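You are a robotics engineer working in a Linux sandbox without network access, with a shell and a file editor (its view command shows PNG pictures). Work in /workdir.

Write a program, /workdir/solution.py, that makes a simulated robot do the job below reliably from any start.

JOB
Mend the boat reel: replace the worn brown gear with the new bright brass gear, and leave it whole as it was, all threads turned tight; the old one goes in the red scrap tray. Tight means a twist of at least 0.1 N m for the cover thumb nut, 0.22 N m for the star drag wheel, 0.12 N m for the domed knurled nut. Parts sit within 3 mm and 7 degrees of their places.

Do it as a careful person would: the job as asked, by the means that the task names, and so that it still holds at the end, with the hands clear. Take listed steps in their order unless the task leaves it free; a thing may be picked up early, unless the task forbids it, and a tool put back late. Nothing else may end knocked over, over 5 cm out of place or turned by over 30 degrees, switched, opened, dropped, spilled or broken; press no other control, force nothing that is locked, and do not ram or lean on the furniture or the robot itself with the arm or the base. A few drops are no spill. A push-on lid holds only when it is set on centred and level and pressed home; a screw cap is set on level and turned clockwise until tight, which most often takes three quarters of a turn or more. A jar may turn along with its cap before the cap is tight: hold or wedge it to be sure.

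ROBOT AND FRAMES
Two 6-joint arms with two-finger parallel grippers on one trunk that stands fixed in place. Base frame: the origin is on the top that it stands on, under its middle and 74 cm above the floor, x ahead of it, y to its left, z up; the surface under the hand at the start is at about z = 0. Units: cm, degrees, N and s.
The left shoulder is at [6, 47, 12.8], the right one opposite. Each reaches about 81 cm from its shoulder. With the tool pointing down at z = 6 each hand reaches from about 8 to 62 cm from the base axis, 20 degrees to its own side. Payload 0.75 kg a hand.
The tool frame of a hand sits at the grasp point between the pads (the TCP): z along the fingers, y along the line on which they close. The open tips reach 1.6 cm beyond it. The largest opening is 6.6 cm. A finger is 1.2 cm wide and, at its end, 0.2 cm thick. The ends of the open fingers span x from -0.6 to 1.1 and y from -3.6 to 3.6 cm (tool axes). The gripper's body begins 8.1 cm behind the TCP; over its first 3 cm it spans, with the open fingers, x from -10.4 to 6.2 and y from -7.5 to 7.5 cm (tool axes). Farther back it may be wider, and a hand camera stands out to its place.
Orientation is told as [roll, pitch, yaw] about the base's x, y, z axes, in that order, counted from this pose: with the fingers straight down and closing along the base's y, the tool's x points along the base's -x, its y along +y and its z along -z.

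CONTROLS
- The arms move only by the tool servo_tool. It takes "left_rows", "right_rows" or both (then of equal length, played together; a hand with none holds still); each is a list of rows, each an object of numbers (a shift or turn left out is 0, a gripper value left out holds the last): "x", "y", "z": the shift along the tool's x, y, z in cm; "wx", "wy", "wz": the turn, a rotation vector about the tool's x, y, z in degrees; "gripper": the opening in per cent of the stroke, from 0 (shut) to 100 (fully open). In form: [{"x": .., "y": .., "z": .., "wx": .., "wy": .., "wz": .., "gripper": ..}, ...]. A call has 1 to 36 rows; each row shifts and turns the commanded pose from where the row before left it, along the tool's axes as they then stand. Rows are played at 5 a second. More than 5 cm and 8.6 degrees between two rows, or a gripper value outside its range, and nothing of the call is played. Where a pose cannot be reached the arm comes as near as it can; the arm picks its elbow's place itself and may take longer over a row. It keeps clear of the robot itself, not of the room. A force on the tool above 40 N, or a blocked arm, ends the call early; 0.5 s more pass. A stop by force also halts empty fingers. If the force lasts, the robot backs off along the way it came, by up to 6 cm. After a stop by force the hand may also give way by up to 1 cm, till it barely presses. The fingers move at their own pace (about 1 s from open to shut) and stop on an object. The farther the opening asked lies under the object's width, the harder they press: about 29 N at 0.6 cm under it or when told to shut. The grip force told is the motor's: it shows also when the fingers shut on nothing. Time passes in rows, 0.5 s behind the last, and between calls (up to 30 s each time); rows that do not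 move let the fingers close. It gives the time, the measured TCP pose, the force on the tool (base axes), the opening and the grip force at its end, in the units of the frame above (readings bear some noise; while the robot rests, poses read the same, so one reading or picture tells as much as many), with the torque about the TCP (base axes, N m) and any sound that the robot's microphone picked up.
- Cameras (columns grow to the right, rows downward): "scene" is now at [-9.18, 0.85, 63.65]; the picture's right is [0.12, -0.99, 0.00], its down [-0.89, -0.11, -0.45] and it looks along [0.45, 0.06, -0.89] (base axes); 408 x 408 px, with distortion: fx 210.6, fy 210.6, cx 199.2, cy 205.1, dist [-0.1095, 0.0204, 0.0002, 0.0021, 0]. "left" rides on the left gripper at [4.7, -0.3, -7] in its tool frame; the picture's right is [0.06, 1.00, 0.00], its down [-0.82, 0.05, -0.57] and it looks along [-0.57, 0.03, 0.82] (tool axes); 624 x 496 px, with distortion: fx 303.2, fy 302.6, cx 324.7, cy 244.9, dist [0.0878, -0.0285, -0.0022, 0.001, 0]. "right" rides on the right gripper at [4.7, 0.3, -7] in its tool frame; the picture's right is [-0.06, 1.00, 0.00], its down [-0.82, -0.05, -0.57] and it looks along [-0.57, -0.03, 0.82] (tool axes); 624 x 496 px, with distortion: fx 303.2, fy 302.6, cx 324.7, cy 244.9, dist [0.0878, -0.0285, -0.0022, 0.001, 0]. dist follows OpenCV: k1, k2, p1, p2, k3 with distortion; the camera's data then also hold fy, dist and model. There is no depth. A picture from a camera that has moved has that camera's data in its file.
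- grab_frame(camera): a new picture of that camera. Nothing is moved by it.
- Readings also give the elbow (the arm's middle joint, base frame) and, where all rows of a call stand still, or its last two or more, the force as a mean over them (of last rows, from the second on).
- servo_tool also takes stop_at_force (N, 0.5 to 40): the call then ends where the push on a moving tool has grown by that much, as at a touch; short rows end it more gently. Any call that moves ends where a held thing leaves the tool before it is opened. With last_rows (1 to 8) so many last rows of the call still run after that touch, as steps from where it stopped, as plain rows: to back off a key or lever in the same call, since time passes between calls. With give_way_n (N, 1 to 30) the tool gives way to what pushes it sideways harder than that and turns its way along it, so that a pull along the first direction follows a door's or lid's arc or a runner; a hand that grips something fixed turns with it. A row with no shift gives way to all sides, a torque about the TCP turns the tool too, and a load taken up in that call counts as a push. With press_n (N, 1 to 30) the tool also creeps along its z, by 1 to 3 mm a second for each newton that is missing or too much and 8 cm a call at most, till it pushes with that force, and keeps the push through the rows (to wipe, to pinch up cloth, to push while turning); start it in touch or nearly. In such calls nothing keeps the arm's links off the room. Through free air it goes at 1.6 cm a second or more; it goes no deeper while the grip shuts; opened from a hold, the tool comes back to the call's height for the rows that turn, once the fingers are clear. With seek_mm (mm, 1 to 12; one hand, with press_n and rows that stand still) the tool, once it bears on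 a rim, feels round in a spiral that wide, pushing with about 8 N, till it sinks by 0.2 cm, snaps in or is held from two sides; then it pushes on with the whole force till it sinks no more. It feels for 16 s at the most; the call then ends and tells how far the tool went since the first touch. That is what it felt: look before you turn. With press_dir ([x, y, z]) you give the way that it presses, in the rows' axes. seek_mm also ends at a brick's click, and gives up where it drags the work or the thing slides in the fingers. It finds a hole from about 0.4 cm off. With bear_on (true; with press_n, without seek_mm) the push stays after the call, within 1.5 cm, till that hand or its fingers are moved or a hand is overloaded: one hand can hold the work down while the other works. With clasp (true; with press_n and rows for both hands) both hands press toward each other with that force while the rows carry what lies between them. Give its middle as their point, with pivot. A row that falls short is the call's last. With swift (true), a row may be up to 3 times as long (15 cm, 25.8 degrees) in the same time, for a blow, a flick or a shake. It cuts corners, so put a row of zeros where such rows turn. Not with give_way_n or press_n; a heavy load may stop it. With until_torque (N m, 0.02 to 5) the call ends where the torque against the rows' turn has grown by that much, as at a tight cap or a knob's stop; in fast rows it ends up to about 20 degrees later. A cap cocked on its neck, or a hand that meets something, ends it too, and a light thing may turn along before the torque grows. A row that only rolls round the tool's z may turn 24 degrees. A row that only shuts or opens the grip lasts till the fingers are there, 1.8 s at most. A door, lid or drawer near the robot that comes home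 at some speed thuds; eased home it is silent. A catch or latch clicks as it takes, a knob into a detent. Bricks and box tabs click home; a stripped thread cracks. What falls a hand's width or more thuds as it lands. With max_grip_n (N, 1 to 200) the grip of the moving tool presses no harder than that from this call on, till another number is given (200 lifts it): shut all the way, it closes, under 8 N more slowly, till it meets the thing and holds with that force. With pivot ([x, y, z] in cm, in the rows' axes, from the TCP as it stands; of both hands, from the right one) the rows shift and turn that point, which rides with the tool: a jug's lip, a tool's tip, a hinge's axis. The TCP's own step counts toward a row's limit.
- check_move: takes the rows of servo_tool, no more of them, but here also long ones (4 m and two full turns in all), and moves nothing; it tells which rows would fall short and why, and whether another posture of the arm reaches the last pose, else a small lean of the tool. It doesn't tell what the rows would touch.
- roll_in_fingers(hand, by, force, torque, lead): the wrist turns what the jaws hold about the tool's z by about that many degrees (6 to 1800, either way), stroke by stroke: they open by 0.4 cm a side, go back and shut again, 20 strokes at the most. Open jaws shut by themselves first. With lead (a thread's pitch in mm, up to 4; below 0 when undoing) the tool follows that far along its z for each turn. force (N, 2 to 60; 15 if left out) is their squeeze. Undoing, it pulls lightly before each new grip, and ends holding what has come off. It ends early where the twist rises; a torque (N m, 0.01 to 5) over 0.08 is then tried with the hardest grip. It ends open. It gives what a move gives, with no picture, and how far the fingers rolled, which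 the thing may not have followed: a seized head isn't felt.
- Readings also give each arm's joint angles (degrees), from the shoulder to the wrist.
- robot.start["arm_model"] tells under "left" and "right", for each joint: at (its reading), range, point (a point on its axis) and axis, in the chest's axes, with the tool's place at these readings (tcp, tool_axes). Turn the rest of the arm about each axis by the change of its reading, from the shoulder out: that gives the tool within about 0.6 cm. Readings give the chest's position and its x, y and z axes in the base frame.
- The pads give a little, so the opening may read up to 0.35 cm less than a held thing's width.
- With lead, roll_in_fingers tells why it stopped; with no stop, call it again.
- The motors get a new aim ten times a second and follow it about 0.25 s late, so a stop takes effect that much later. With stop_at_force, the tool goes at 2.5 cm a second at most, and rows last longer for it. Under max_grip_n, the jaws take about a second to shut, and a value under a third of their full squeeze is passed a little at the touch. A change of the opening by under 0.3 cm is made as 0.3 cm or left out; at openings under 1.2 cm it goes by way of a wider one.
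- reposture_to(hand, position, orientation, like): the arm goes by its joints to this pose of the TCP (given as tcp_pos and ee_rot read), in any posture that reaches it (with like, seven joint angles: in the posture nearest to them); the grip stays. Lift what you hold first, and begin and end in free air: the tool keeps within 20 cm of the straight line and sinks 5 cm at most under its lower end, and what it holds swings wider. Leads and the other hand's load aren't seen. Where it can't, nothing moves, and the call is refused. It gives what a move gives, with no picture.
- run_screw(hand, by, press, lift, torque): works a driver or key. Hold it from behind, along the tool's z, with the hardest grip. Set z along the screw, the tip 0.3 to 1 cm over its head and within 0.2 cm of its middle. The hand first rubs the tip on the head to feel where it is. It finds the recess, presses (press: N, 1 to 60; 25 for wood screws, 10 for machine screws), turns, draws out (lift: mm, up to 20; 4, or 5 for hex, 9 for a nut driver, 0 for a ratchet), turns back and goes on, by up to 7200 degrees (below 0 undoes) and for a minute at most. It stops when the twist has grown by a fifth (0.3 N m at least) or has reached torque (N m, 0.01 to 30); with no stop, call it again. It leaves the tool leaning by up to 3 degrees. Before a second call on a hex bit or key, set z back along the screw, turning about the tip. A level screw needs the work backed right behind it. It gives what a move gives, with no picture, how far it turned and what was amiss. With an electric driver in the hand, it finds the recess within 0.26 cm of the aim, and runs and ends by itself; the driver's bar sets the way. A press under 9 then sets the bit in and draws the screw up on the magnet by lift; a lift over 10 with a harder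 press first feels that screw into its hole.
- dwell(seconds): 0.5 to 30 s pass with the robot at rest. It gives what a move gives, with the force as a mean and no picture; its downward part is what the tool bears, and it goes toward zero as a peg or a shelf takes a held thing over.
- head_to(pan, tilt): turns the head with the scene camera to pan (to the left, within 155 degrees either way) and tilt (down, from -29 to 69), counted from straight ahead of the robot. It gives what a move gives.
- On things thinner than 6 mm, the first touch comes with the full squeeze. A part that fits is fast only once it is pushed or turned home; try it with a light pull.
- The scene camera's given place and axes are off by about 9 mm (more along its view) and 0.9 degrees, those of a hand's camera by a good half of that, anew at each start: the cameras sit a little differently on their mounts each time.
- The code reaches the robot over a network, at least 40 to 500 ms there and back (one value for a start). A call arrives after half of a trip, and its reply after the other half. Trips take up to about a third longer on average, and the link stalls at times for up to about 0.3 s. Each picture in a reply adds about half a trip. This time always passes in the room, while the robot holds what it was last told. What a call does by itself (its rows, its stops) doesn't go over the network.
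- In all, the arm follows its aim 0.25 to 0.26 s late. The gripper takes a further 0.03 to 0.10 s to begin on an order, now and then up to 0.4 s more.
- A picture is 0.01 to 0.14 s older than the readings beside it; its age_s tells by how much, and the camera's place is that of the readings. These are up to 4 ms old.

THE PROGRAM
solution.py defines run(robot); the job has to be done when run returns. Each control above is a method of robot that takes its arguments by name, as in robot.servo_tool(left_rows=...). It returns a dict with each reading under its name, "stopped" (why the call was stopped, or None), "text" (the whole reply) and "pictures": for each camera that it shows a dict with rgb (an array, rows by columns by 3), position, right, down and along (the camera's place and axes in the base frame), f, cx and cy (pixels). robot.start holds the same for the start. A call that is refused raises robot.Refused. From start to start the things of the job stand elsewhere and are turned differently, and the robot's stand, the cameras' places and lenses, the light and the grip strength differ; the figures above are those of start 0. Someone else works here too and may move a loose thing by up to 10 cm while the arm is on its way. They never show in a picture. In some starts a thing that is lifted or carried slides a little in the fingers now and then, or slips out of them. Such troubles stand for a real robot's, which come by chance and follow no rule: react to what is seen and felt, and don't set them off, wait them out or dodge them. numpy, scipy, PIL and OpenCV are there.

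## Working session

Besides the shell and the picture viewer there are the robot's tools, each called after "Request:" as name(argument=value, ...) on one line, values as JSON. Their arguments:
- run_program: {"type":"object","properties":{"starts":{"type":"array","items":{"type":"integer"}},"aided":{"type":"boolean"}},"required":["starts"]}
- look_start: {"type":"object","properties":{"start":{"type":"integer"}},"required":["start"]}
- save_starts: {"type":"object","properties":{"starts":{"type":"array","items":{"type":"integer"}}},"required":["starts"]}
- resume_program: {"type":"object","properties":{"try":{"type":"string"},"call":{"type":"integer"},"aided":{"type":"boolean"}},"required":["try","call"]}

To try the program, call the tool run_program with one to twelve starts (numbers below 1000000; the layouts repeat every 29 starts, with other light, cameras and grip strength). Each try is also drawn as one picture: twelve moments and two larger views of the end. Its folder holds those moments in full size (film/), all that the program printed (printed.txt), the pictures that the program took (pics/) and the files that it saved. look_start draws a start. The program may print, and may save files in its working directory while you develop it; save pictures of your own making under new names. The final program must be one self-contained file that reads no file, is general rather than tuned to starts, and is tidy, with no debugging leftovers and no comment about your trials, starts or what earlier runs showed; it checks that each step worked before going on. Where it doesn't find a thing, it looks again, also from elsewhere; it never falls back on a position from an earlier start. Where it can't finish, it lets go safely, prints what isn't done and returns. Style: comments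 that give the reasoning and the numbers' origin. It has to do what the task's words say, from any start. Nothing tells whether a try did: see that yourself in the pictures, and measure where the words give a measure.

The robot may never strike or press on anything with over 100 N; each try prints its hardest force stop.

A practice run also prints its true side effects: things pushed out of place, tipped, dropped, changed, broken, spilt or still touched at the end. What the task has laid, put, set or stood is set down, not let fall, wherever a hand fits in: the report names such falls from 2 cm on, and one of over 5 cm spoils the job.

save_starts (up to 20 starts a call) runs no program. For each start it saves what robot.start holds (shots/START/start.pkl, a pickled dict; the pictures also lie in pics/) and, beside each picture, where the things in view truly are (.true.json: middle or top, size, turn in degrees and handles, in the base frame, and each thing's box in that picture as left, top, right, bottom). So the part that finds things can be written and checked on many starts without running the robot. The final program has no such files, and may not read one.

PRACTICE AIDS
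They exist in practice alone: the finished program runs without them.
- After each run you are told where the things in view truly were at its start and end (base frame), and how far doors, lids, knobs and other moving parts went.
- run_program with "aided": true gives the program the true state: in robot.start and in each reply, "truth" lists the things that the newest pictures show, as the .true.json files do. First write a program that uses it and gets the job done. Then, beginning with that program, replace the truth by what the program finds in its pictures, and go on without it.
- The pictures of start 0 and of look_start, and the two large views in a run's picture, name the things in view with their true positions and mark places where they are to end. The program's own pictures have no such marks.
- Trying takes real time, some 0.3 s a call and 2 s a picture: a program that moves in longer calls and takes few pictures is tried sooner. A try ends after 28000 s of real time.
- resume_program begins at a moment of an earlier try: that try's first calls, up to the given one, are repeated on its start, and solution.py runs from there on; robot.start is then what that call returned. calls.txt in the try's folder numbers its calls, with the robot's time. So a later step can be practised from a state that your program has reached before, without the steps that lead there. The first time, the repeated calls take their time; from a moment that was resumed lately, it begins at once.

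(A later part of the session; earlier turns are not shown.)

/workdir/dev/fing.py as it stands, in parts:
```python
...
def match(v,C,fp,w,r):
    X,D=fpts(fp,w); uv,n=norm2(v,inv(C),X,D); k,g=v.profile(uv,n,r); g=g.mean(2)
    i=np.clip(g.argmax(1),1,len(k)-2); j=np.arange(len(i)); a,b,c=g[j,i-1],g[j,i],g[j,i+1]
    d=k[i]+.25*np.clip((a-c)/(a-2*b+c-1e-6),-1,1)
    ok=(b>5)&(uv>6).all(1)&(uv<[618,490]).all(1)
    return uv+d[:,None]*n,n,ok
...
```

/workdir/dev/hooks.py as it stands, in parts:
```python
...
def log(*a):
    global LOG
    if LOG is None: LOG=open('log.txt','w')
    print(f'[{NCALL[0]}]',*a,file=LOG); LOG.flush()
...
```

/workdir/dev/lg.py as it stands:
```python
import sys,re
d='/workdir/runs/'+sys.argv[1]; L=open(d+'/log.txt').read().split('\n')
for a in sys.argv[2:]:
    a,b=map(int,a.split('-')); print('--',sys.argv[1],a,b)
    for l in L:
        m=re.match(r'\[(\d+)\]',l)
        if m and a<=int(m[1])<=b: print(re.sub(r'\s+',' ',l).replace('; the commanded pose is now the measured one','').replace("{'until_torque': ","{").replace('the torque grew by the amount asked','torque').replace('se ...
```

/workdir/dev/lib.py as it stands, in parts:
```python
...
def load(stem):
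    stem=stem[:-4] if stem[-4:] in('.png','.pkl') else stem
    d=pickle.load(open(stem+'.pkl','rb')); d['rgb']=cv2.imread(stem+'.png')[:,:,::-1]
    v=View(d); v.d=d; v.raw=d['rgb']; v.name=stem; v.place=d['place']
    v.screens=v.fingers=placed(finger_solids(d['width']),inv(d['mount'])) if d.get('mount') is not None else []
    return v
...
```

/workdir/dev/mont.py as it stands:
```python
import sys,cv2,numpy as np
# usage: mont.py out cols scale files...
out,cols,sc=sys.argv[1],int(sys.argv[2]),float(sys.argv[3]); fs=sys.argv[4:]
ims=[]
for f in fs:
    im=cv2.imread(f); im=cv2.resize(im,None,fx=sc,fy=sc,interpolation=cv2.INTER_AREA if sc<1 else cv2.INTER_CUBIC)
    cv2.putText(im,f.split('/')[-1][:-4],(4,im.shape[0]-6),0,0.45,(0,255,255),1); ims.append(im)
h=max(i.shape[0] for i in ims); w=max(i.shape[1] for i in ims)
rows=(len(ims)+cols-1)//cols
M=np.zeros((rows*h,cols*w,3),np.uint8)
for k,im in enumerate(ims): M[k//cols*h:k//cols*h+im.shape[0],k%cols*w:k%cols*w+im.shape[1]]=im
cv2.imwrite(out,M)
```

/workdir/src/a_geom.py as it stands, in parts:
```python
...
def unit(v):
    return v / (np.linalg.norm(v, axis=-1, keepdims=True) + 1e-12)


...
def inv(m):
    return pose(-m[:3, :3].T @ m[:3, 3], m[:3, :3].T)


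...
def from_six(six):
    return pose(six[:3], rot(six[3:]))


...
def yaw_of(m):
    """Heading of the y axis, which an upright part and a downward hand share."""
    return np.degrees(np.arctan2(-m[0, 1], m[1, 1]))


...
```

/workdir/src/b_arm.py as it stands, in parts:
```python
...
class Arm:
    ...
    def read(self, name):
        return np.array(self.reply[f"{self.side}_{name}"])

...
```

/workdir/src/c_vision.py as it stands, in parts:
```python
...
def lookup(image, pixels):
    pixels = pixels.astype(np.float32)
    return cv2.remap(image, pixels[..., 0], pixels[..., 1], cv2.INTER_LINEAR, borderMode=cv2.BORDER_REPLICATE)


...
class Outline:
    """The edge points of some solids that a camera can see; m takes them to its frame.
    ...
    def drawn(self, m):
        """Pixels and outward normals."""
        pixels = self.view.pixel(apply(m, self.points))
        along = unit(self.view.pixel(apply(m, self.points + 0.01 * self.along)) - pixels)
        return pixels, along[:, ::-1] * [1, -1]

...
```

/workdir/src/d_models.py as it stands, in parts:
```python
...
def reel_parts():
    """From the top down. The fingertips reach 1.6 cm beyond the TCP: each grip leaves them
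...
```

```bash
cd /workdir && python3 dev/lg.py 037_start28 1060-9999 | grep -v "inhand" | cut -c1-170 | head -20; python3 dev/lg.py 037_start28 977-1036 | grep easiest; python3 - <<'E'
exec(open('/workdir/dev/lib.py').read())
R=pickle.load(open('/workdir/runs/037_start28/rec.pkl','rb'))
for r in R:
    if r['n'] in (893,897,1035,1036,1044,1053,1031): print(r['n'],np.degrees(r['q']),r['m'][:3,3],yaw_of(r['m']))
E
python3 dev/mont.py /tmp/a.png 3 0.8 runs/037_start28/p0891.png runs/037_start28/p0914.png runs/037_start28/p0959.png runs/037_start28/p0962.png runs/037_start28/p1019.png runs/037_start28/p1034.png
```

```text
-- 037_start28 1060 9999
[1062] >> {} left hand out of reach, approached as far as the arm can: row 22 (row 22: the arm would meet the robot's body; short by 0.4 cm and 4.0 degrees)
[1063] >> {} left hand out of reach, approached as far as the arm can: row 1 (row 1: the arm would meet the robot's body; short by 0.5 cm and 6.0 degrees)
[1067] TROUBLE something lies where the domed nut was to go
[1068] GAVE UP something lies where the domed nut was to go
[1068] STEP worn gear
[1069] >> {} heard: thud
[1071] TROUBLE the domed nut has slipped
[1076] TROUBLE the domed nut has slipped
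[1081] TROUBLE the domed nut has slipped
[1086] TROUBLE the domed nut has slipped
[1088] GAVE UP the domed nut has slipped
[1088] CHECKPOINT end t 1474.4
[978] easiest 19.8 30 116
[980] easiest 22.1 15 98
[982] easiest 21.3 0 101
[995] easiest 0.6 0 -30
[1012] easiest 9.2 45 -33
[1014] easiest 9.3 45 -67
[1016] easiest 9.3 45 -32
[1019] easiest 9.3 45 -31
[1032] easiest 14.4 46 -62
893 [106.     5.77  88.23  -1.2   85.31 -85.47] [-4.41  9.31 19.98] 168.48465377204724
897 [105.6    5.77  87.36  -1.05  85.56 -85.79] [-4.27  9.02 20.44] 168.5779934817418
1031 [139.91  18.28 122.98 -14.13  80.45 -10.91] [-7.01 29.8   1.46] -159.00087364796767
1035 [  76.29  -10.03  150.86   41.68   65.48 -146.48] [-2.39 30.26  5.12] 165.6237572498635
1036 [  76.32  -10.02  150.85   41.7    65.47 -146.46] [-2.4  30.25  5.12] 165.6237460003173
1044 [131.55  -8.5  149.85 -43.61  65.37 147.49] [ 5.34 27.37  5.21] -14.27645503253383
1053 [129.88  -8.98 149.73 -42.25  66.54 148.68] [ 6.02 27.81  5.39] -10.164305236358091
```

View /tmp/a.png

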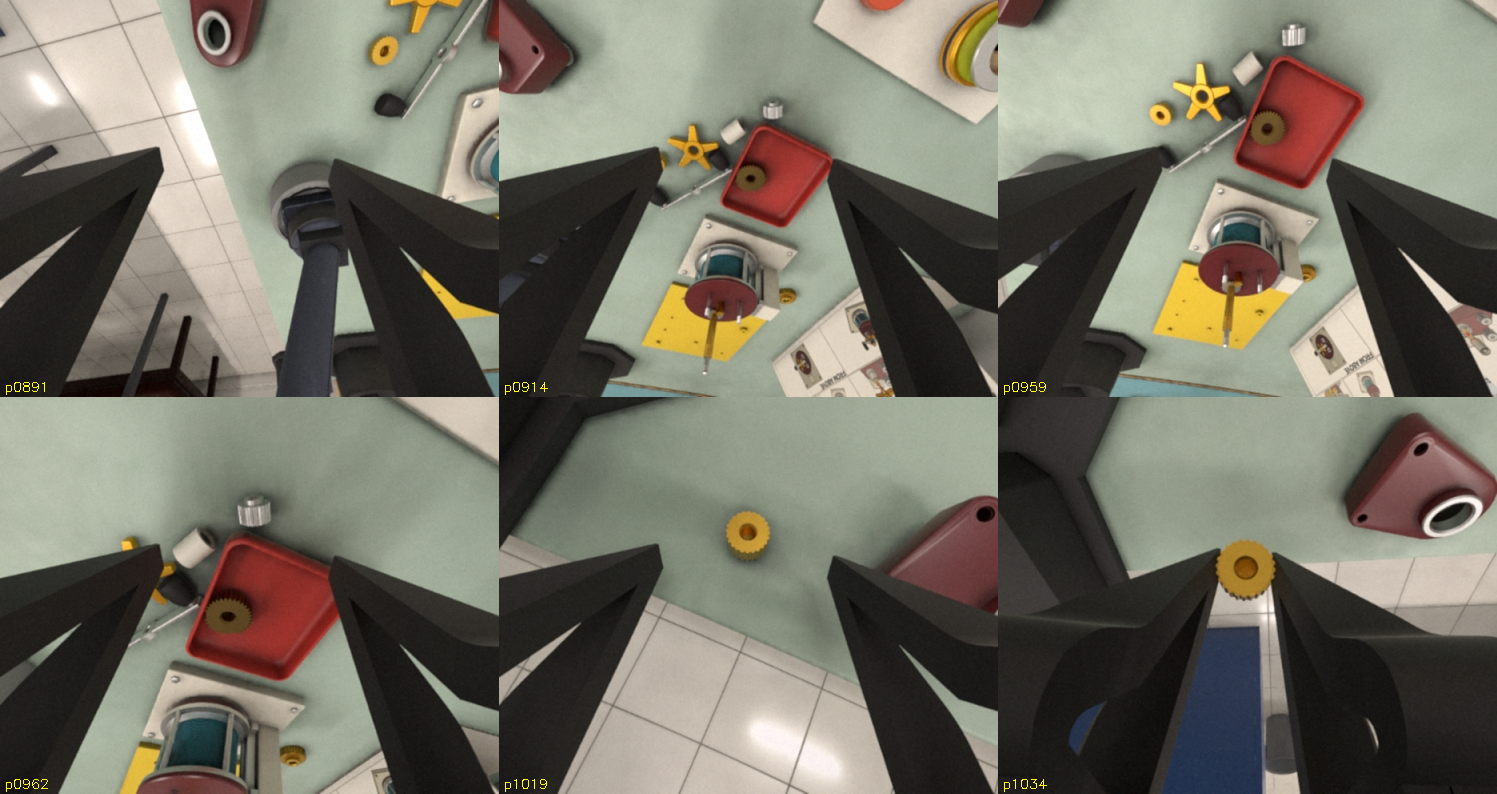

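```bash
cd /workdir && cat > dev/tr.py <<'E'
import sys,glob,pickle
last=None
for f in sorted(glob.glob('/workdir/runs/'+sys.argv[1]+'/p????.pkl')):
    d=pickle.load(open(f,'rb')); t=[(t['centre'],t['yaw'],t['tilt']) for t in d['truth'] or [] if 'centre' in t and sys.argv[2] in t['name']]
    if t and t!=last: print(f[-9:-4],t,'hand',d['tool'][:3,3].round(1)); last=t
E
python3 dev/tr.py 037_start28 twin | head -5; python3 dev/tr.py 032_start25 twin | tail -8; python3 dev/mont.py /tmp/a.png 3 0.7 runs/037_start28/p0866.png runs/037_start28/p0878.png runs/037_start28/p0888.png
```

```text
p0861 [([12.1, 13.8, 1.0], -121.0, 87)] hand [ 7.2 27.6 19.7]
p0110 [([8.8, -14.7, 11.0], -79.0, 0)] hand [  8.6 -15.1  10.8]
p0122 [([8.7, -14.6, 1.7], -78.0, 0)] hand [  8.3 -15.3   4.9]
p0872 [([10.4, -6.8, 1.7], -78.0, 0)] hand [  4.1 -18.5   5. ]
p0887 [([10.6, -5.9, 1.7], -78.0, 0)] hand [ 21.2 -11.4  18.9]
p1245 [([21.9, -10.2, 18.8], -94.0, 1)] hand [ 21.8 -10.9  19. ]
p1248 [([22.0, -10.2, 17.9], -91.0, 1)] hand [ 21.9 -10.9  18.1]
p1270 [([22.0, -10.3, 15.6], -90.0, 1)] hand [ 21.9 -11.1  18.2]
p1351 [([22.0, -10.3, 15.6], -91.0, 0)] hand [ 22.  -11.2  19.6]
```

View /tmp/a.png

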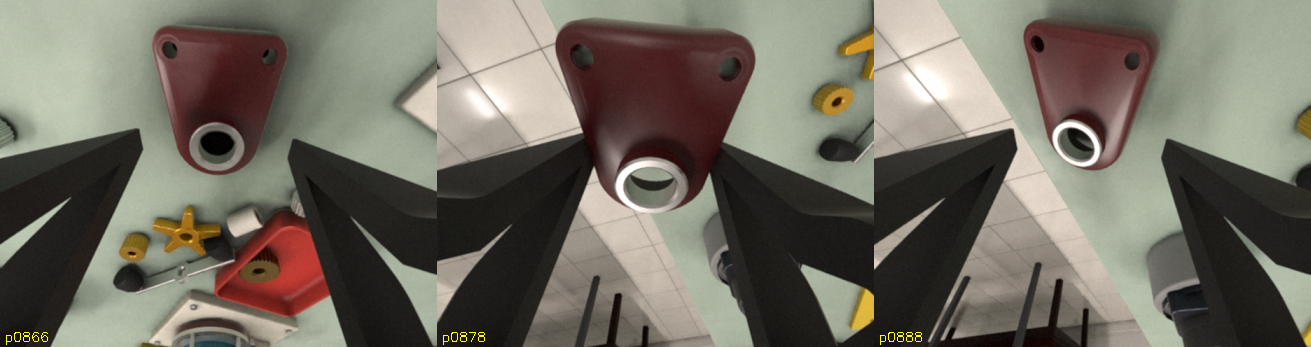

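```bash
cd /workdir && cat > /tmp/s.py <<'E'
exec(open('/workdir/dev/lib.py').read())
import re
P={p.name:p for p in reel_parts()}
for d in sorted(glob.glob('/workdir/runs/03[12]_*')):
    out={}
    for l in open(d+'/log.txt'):
        m=re.match(r'\[(\d+)\] onbench (\S+) (.*) ([\d.]+) \[(.*?)\]',l)
        if m and ('thumb' in m[3] or 'sleeve' in m[3]) and float(m[4])>.5:
            v=load(d+'/'+m[2]); x=np.array(m[5].split(),float); x[3:]=np.radians(x[3:]); M=inv(v.place)@from_six(x)
            o=Outline(v,M,P[m[3]].solids[:1],v.screens); px,n=o.drawn(M)
            red=cv2.GaussianBlur(v.redness,(0,0),1.5); g=v.rgb[...,1]; b=np.percentile(red[g>0.7*np.percentile(g,75)],20)
            ins=lookup(red,(px-3*n)[None])[0]; c=px.mean(0); outs=lookup(red,(c+unit(px-c)*(np.linalg.norm(px-c,axis=1).max()+6))[None])[0]
            out.setdefault(m[3][-4:],[]).append([b,*np.percentile(ins-b,[25,50]),*np.percentile(outs-b,[50,80])])
    print(d[-11:],*[f'{k} {(np.mean(a,0)*1000).round()}' for k,a in out.items()])
E
python3 /tmp/s.py
```

```text
/031_start1 eeve [-51.  39.  54.  -2.   0.]  nut [-51.  22.  42.  -1.   3.]
031_start10 eeve [-48.  35.  54.   0.   2.]  nut [-50.  21.  43.  -0.   1.]
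031_start11 eeve [-60.  38.  54.  -0.   1.]  nut [-60.  16.  43.  -2.   2.]
/031_start2  nut [ -1. -22.  -1.  -0.   1.]
031_start28 eeve [-29.  37.  55.   2.   4.]  nut [-30.  19.  42.   1.   3.]
/031_start4 eeve [-87.  37.  56.  -1.   7.]  nut [-87.  30.  48.   1.   6.]
/031_start5 eeve [-36.  43.  54.   1.   3.]  nut [-38.  23.  41.   0.   2.]
/031_start7 eeve [-59.  39.  54.   1.   4.]  nut [-60.  14.  43.  -1.   1.]
032_start10 eeve [-48.  39.  54.   1.   2.]  nut [-49.  20.  42.   0.   1.]
032_start12 eeve [-49.  37.  52.  -0.   3.]  nut [-52.  25.  43.   0.   2.]
032_start14 eeve [-35.  35.  54.   2.   4.]  nut [-36.  19.  43.  -0.   3.]
032_start17 eeve [-77.  36.  54.  -2.   1.]  nut [-79.  18.  41.  -1.   0.]
/032_start2  nut [ -0. -10.  -1.   0.   1.]
032_start20 eeve [-37.  37.  53.  -1.   1.]  nut [-38.  21.  44.   1.   3.]
032_start25 eeve [-32.  38.  53.  -1.   4.]  nut [-33.  24.  40.   1.   3.]
032_start27 eeve [-48.  37.  54.  -3.   1.]  nut [-47.  24.  41.  -3.  -0.]
032_start28 eeve [-29.  36.  55.   2.   3.]  nut [-29.  24.  43.   2.   5.]
/032_start3
/032_start6 eeve [-49.  33.  54.  -1.   0.]  nut [-50.  25.  42.   0.   1.]
/032_start9 eeve [-48.  33.  53.  -3.  -2.]  nut [-50.  16.  42.  -2.  -1.]
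```

```bash
cd /workdir && wc -l src/*.py && cat src/a_geom.py src/b_arm.py
```

```text
   88 src/a_geom.py
  259 src/b_arm.py
  344 src/c_vision.py
  113 src/d_models.py
   61 src/e_eye.py
  159 src/f_bench.py
  601 src/g_job.py
 1625 total
from functools import lru_cache

import cv2
import numpy as np
from scipy.optimize import least_squares
from scipy.spatial.transform import Rotation

# ----------------------------------------------------------------------------
# Poses: 4 x 4 matrices, lengths in cm
# ----------------------------------------------------------------------------

FINGERS_DOWN = np.diag([-1.0, 1.0, -1.0])


def unit(v):
    return v / (np.linalg.norm(v, axis=-1, keepdims=True) + 1e-12)


def rot(vector):
    return cv2.Rodrigues(np.asarray(vector, float))[0]


def rotvec(matrix):
    return Rotation.from_matrix(matrix[:3, :3]).as_rotvec()


def pose(place=(0, 0, 0), axes=np.eye(3)):
    m = np.eye(4)
    m[:3, :3], m[:3, 3] = axes, place
    return m


def inv(m):
    return pose(-m[:3, :3].T @ m[:3, 3], m[:3, :3].T)


def apply(m, points):
    return np.asarray(points, float) @ m[:3, :3].T + m[:3, 3]


def from_six(six):
    return pose(six[:3], rot(six[3:]))


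def to_six(m):
    return np.r_[m[:3, 3], rotvec(m)]


def upright(place=(0, 0, 0), yaw=0.0):
    return pose(place, rot([0, 0, np.radians(yaw)]))


def hand_down(place, yaw=0.0):
    return upright(place, yaw) @ pose(axes=FINGERS_DOWN)


def raised(m, by):
    return pose((0, 0, by)) @ m


def backed(m, by):
    return m @ pose((0, 0, -by))


def yaw_of(m):
    """Heading of the y axis, which an upright part and a downward hand share."""
    return np.degrees(np.arctan2(-m[0, 1], m[1, 1]))


def lean_of(m):
    return np.degrees(np.arccos(np.clip(m[2, 2], -1, 1)))


def settled(m):
    """The nearest attitude in which a thing lies still: upright, on its side or upside down."""
    over = np.radians(wrap(lean_of(m), 90))
    return pose(axes=rot(over * unit(np.cross(m[:3, 2], [0, 0, 1]))) @ m[:3, :3])


def wrap(angle, period=360.0):
    return (angle + period / 2) % period - period / 2


def nearest_rotation(matrix):
    u, _, vt = np.linalg.svd(matrix)
    return u @ vt


# ----------------------------------------------------------------------------
# One arm: kinematics, moves and the fight against joint friction
# ----------------------------------------------------------------------------

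STROKE = 6.6                    # largest opening
JOINTS = [0, 1, 3, 4, 5, 6]     # the third of the seven readings is a dummy
WRIST = np.eye(6)[5]
WRIST_RANGE = 170.0             # of 175 degrees either way
# A joint starts to move only when its command leads it by half of this (measured with
# small steps to and fro; the lower figures, so that a correction never overshoots).
DEAD_BAND = np.radians([0.3, 1.7, 0.4, 0.25, 0.1, 0.1])
HAND = 20.0                     # from the wrist to the TCP
REACH = 59.0                    # from the shoulder to the wrist; stretched out it is 60.6
TRAVEL = 20.0                   # at this height of the TCP every held part clears the reel


class Trouble(Exception):
    """A step did not work."""


class Arm:
    """All poses are those of the arm's model with its joint offsets corrected."""

    def __init__(self, robot, side):
        self.robot, self.side = robot, side
        self.sign = 1 if side == "left" else -1
        self.reply = robot.start
        model = robot.start["arm_model"][side]
        self.senses = np.array([1, 1, 1, 1, 1, self.sign])     # the right wrist reads the other way round
        self.zero = np.radians(model["at"])[JOINTS] * self.senses
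        self.limits = np.radians(np.array(model["range"])[JOINTS] + [6, -6])
        self.limits[4, 0] = np.radians(15)      # a straight wrist would make the forearm whirl
        self.points = np.array(model["point"])[JOINTS]
        self.axes = unit(np.array(model["axis"])[JOINTS]) * self.senses[:, None]
        self.tool = pose(model["tcp"], nearest_rotation(np.array(model["tool_axes"]).T))
        self.chest = pose(robot.start["chest position"])
        self.offsets, self.frame = np.zeros(6), pose()
        self.take(robot.start)
        self.aim = self.joints.copy()
        self.pushed = np.zeros(6)

    def read(self, name):
        return np.array(self.reply[f"{self.side}_{name}"])

    @property
    def pose(self):
        return self.forward(self.joints + self.offsets)

    @property
    def shoulder(self):
        return apply(self.frame @ self.chest, self.points[1])

    @property
    def wrist(self):
        return np.degrees(self.joints[5])

    @property
    def width(self):
        return float(self.read("gripper_width"))

    @property
    def thrust(self):
        """The force against the fingers' tips; friction alone makes up to 9 N of it either way."""
        return -float(self.read("wrist_force") @ self.pose[:3, 2])

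    def take(self, reply):
        """Keep a reply. The pose is told more finely than the joints, so solve for these."""
        self.reply = reply
        turn = Rotation.from_euler("xyz", self.read("ee_rot"), degrees=True).as_matrix()
        told = pose(self.read("tcp_pos"), turn @ FINGERS_DOWN)
        self.joints = self.solve(self.frame @ told, np.radians(self.read("joint angles"))[JOINTS] * self.senses)

    def forward(self, joints, jacobian=False):
        m, axes, points = self.frame @ self.chest, [], []
        for axis, point, angle in zip(self.axes, self.points, joints - self.zero):
            axes.append(m[:3, :3] @ axis)
            points.append(apply(m, point))
            turn = rot(axis * angle)
            m = m @ pose(point - turn @ point, turn)
        m = m @ self.tool
        if jacobian:
            return m, np.hstack([np.cross(axes, m[:3, 3] - np.array(points)), axes]).T
        return m

    def solve(self, goal, joints):
        """Damped inverse kinematics; a radian counts as the hand's length."""
        joints = joints.copy()
        for _ in range(40):
            m, jac = self.forward(joints, True)
            jac[3:] *= HAND
            miss = np.r_[goal[:3, 3] - m[:3, 3], HAND * rotvec(goal @ inv(m))]
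            if np.abs(miss).max() < 1e-3:
                break
            step = np.linalg.solve(jac.T @ jac + 0.05 * np.eye(6), jac.T @ miss)
            joints += step * min(1, 0.4 / np.abs(step).max())
        return joints

    def joints_for(self, goal):
        """Start from the first posture, swung toward the goal, so that the elbow stays up."""
        seed, here = self.zero.copy(), self.forward(self.zero)
        seed[0] += self.axes[0, 2] * np.radians(self.natural_yaw(goal[:3, 3]) - self.natural_yaw(here[:3, 3]))
        seed[5] += np.radians(wrap(yaw_of(goal) - yaw_of(self.forward(seed))))
        return self.solve(goal, seed) - self.offsets

    def natural_yaw(self, place):
        """The hand's yaw there when the wrist is in the middle of its range."""
        away = np.asarray(place)[:2] - self.shoulder[:2]
        return np.degrees(np.arctan2(away[1], away[0]))

    def wrist_at(self, goal):
        return wrap(yaw_of(goal) - self.natural_yaw(goal[:3, 3]))

    def down_at(self, place, wrist):
        return hand_down(place, self.natural_yaw(place) + wrist)

    def within_reach(self, goal):
        """The pose drawn in level toward the shoulder, as far as that is needed."""
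        away = apply(goal, (0, 0, -HAND)) - self.shoulder
        excess = np.linalg.norm(away[:2]) - np.sqrt(REACH ** 2 - away[2] ** 2)
        return pose(-max(excess, 0) * unit(away * [1, 1, 0])) @ goal

    def reaches(self, goal):
        joints, (low, high) = self.joints_for(goal)[:5], self.limits[:5].T
        return np.allclose(self.within_reach(goal), goal) and bool(((low < joints) & (joints < high)).all())

    def play(self, path, opening=None, **options):
        """Play a list of commanded joint positions; tells why it was stopped, if it was."""
        for first in range(0, len(path), 36):
            rows, aim, pushed = [], self.aim, self.pushed
            for joints in path[first:first + 36]:
                step = to_six(inv(self.forward(aim)) @ self.forward(joints))
                step[3:] = np.degrees(step[3:])
                rows.append(dict(zip(("x", "y", "z", "wx", "wy", "wz"), map(float, step))))
                aim, pushed = joints, np.clip(pushed + joints - aim, -DEAD_BAND / 2, DEAD_BAND / 2)
            if opening is not None:
                rows[0]["gripper"] = float(np.clip(100 * opening / STROKE, 0, 100))
            self.take(self.robot.servo_tool(**{f"{self.side}_rows": rows}, **options))
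            self.aim, self.pushed = aim, pushed
            stopped = self.reply["stopped"] or ("out of reach" if "out of reach" in self.reply["text"] else None)
            if stopped:
                self.forget_aim()
                return stopped
        return None

    def forget_aim(self):
        self.aim, self.pushed = self.joints.copy(), np.zeros(6)

    def path_to(self, *goals, step=2.5, turn=5.0, roll=23.0):
        """Commands that take the joints along straight lines through the goals.

        A joint that has to turn back gets the slack of its dead band added."""
        path, joints, aim, pushed = [], self.joints, self.aim, self.pushed
        for goal in goals:
            # The wrist goes the way round that its range allows, and big rolls come first.
            spin = wrap(self.joints_for(goal)[5], 2 * np.pi) - joints[5]
            stops = []
            if abs(spin) > np.radians(30):
                count = int(abs(spin) / np.radians(roll)) + 1
                stops = [joints + WRIST * spin * k / count for k in range(1, count + 1)]
            at = stops[-1] if stops else joints
            start = self.forward(at + self.offsets)
            shift, swing = goal[:3, 3] - start[:3, 3], rotvec(inv(start) @ goal)
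            count = int(max(np.linalg.norm(shift) / step, np.degrees(np.linalg.norm(swing)) / turn)) + 1
            for share in np.arange(1, count + 1) / count:
                between = pose(start[:3, 3] + share * shift, start[:3, :3] @ rot(share * swing))
                at = self.solve(between, at + self.offsets) - self.offsets
                stops.append(at)
            for stop in stops:
                lead = np.clip(pushed + 4 * (stop - joints), -DEAD_BAND / 2, DEAD_BAND / 2)
                joints, aim, pushed = stop, aim + stop - joints + lead - pushed, lead
                path.append(aim)
        return path

    def move(self, *goals, **pace):
        return self.play(self.path_to(*map(self.within_reach, goals), **pace))

    def way_up(self, start):
        """Poses from there up to the travel height; the hand comes level on the way."""
        heights = np.r_[np.arange(start[2, 3] + 5, TRAVEL - 1, 5), max(TRAVEL, start[2, 3])]
        return [self.within_reach(hand_down([*start[:2, 3], z], yaw_of(start))) for z in heights]

    def travel(self, goal, roll=23.0):
        """Up, across and down. The wrist rolls at the end that is farther from the head's post."""
        up, down = self.way_up(self.pose), self.way_up(goal)[::-1]
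        if np.linalg.norm(up[-1][:2, 3]) < np.linalg.norm(down[0][:2, 3]):
            up.append(self.down_at(down[0][:3, 3], np.clip(self.wrist, -160, 160)))
        stopped = self.move(*up, *down, goal, roll=roll)
        if stopped:
            raise Trouble(f"the {self.side} arm was stopped on its way ({stopped})")

    def nudge(self, goal):
        """A small step with the shoulder, whose friction is by far the worst, left at rest.

        The hand may lean a degree for it. Each step scatters by half a millimetre, so only
        a part of the sideways error is corrected."""
        m, jac = self.forward(self.joints + self.offsets, True)
        miss = np.r_[goal[:3, 3] - m[:3, 3], rotvec(goal @ inv(m))]
        if np.linalg.norm(miss[3:5]) > np.radians(1.3) or abs(miss[5]) > 0.1 or np.linalg.norm(miss[:3]) > 1:
            return self.move(goal)
        weight = np.array([1, 1, 1, 2, 2, HAND])
        jac[:, 1] = 0
        step = np.linalg.lstsq(jac * weight[:, None], miss * weight * [0.6, 0.6, 1, 0.6, 0.6, 0.6], rcond=None)[0]
        lead = np.clip(self.pushed + 4 * step, -DEAD_BAND / 2, DEAD_BAND / 2) * [1, 0, 1, 1, 1, 1]
        stopped = self.play([self.aim + step + lead - self.pushed])
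        if not stopped:
            self.pushed = lead
        return stopped

    def settle(self, goal, sideways=0.07, upward=0.12):
        """Work the hand onto the goal, but not against something that bears it."""
        for _ in range(8):
            if abs(self.thrust) > 14:
                goal = raised(goal, self.pose[2, 3] - goal[2, 3] + 0.1 * np.sign(self.thrust))
            miss = goal[:3, 3] - self.pose[:3, 3]
            if np.linalg.norm(miss[:2]) < sideways and abs(miss[2]) < upward or self.nudge(goal):
                break

    def creep(self, goal, step=0.3, play=0.0, force=13.0):
        """Go along the tool's axis to the goal in small steps; False if that force holds it back.

        Friction alone may hold the hand back by a centimetre, so a lag says little. Sideways
        errors within `play` are left, so as not to fight a pin that guides the part."""
        def place():
            return apply(inv(goal), self.pose[:3, 3])
        way, lag, free = -np.sign(place()[2]), 0.0, self.aim
        for _ in range(80):
            before = place()
            if -way * before[2] < 0.06:
                return True
            asked = np.clip(abs(before[2]), 0.12, 0.2 if lag > 0.25 else step)
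            kept = before[:2] * min(1, play / (np.linalg.norm(before[:2]) + 1e-9))
            if self.nudge(goal @ pose([*kept, before[2] + way * asked])):
                return False
            gone = way * (place()[2] - before[2])
            lag = 0.0 if gone > 0.5 * asked else lag + asked - gone
            if way * self.thrust > (force if lag else force + 8) or lag > 2:
                break
            if way * self.thrust < 10 and not lag:
                free = self.aim
        log('blocked', round(way * self.thrust), round(lag, 2), round(place()[2], 2))  #D
        self.play([free])
        return False

    def spin(self, degrees, step=23.0, **options):
        """Turn the wrist joint alone (positive undoes); friction locks all the others."""
        now = np.degrees(self.aim[5])
        degrees = np.clip(now + degrees, -WRIST_RANGE, WRIST_RANGE) - now
        count = int(abs(degrees) / step) + 1
        return self.play([self.aim + WRIST * np.radians(degrees) * k / count for k in range(1, count + 1)], **options)

    def relax(self):
        """Centre the commands in the dead bands, so that nothing drives the arm on."""
        if np.abs(self.pushed[:5]).max() > 1e-6:
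            self.play([self.aim - self.pushed])

    def grip(self, opening, **options):
        return self.play([self.aim], opening, **options)
```

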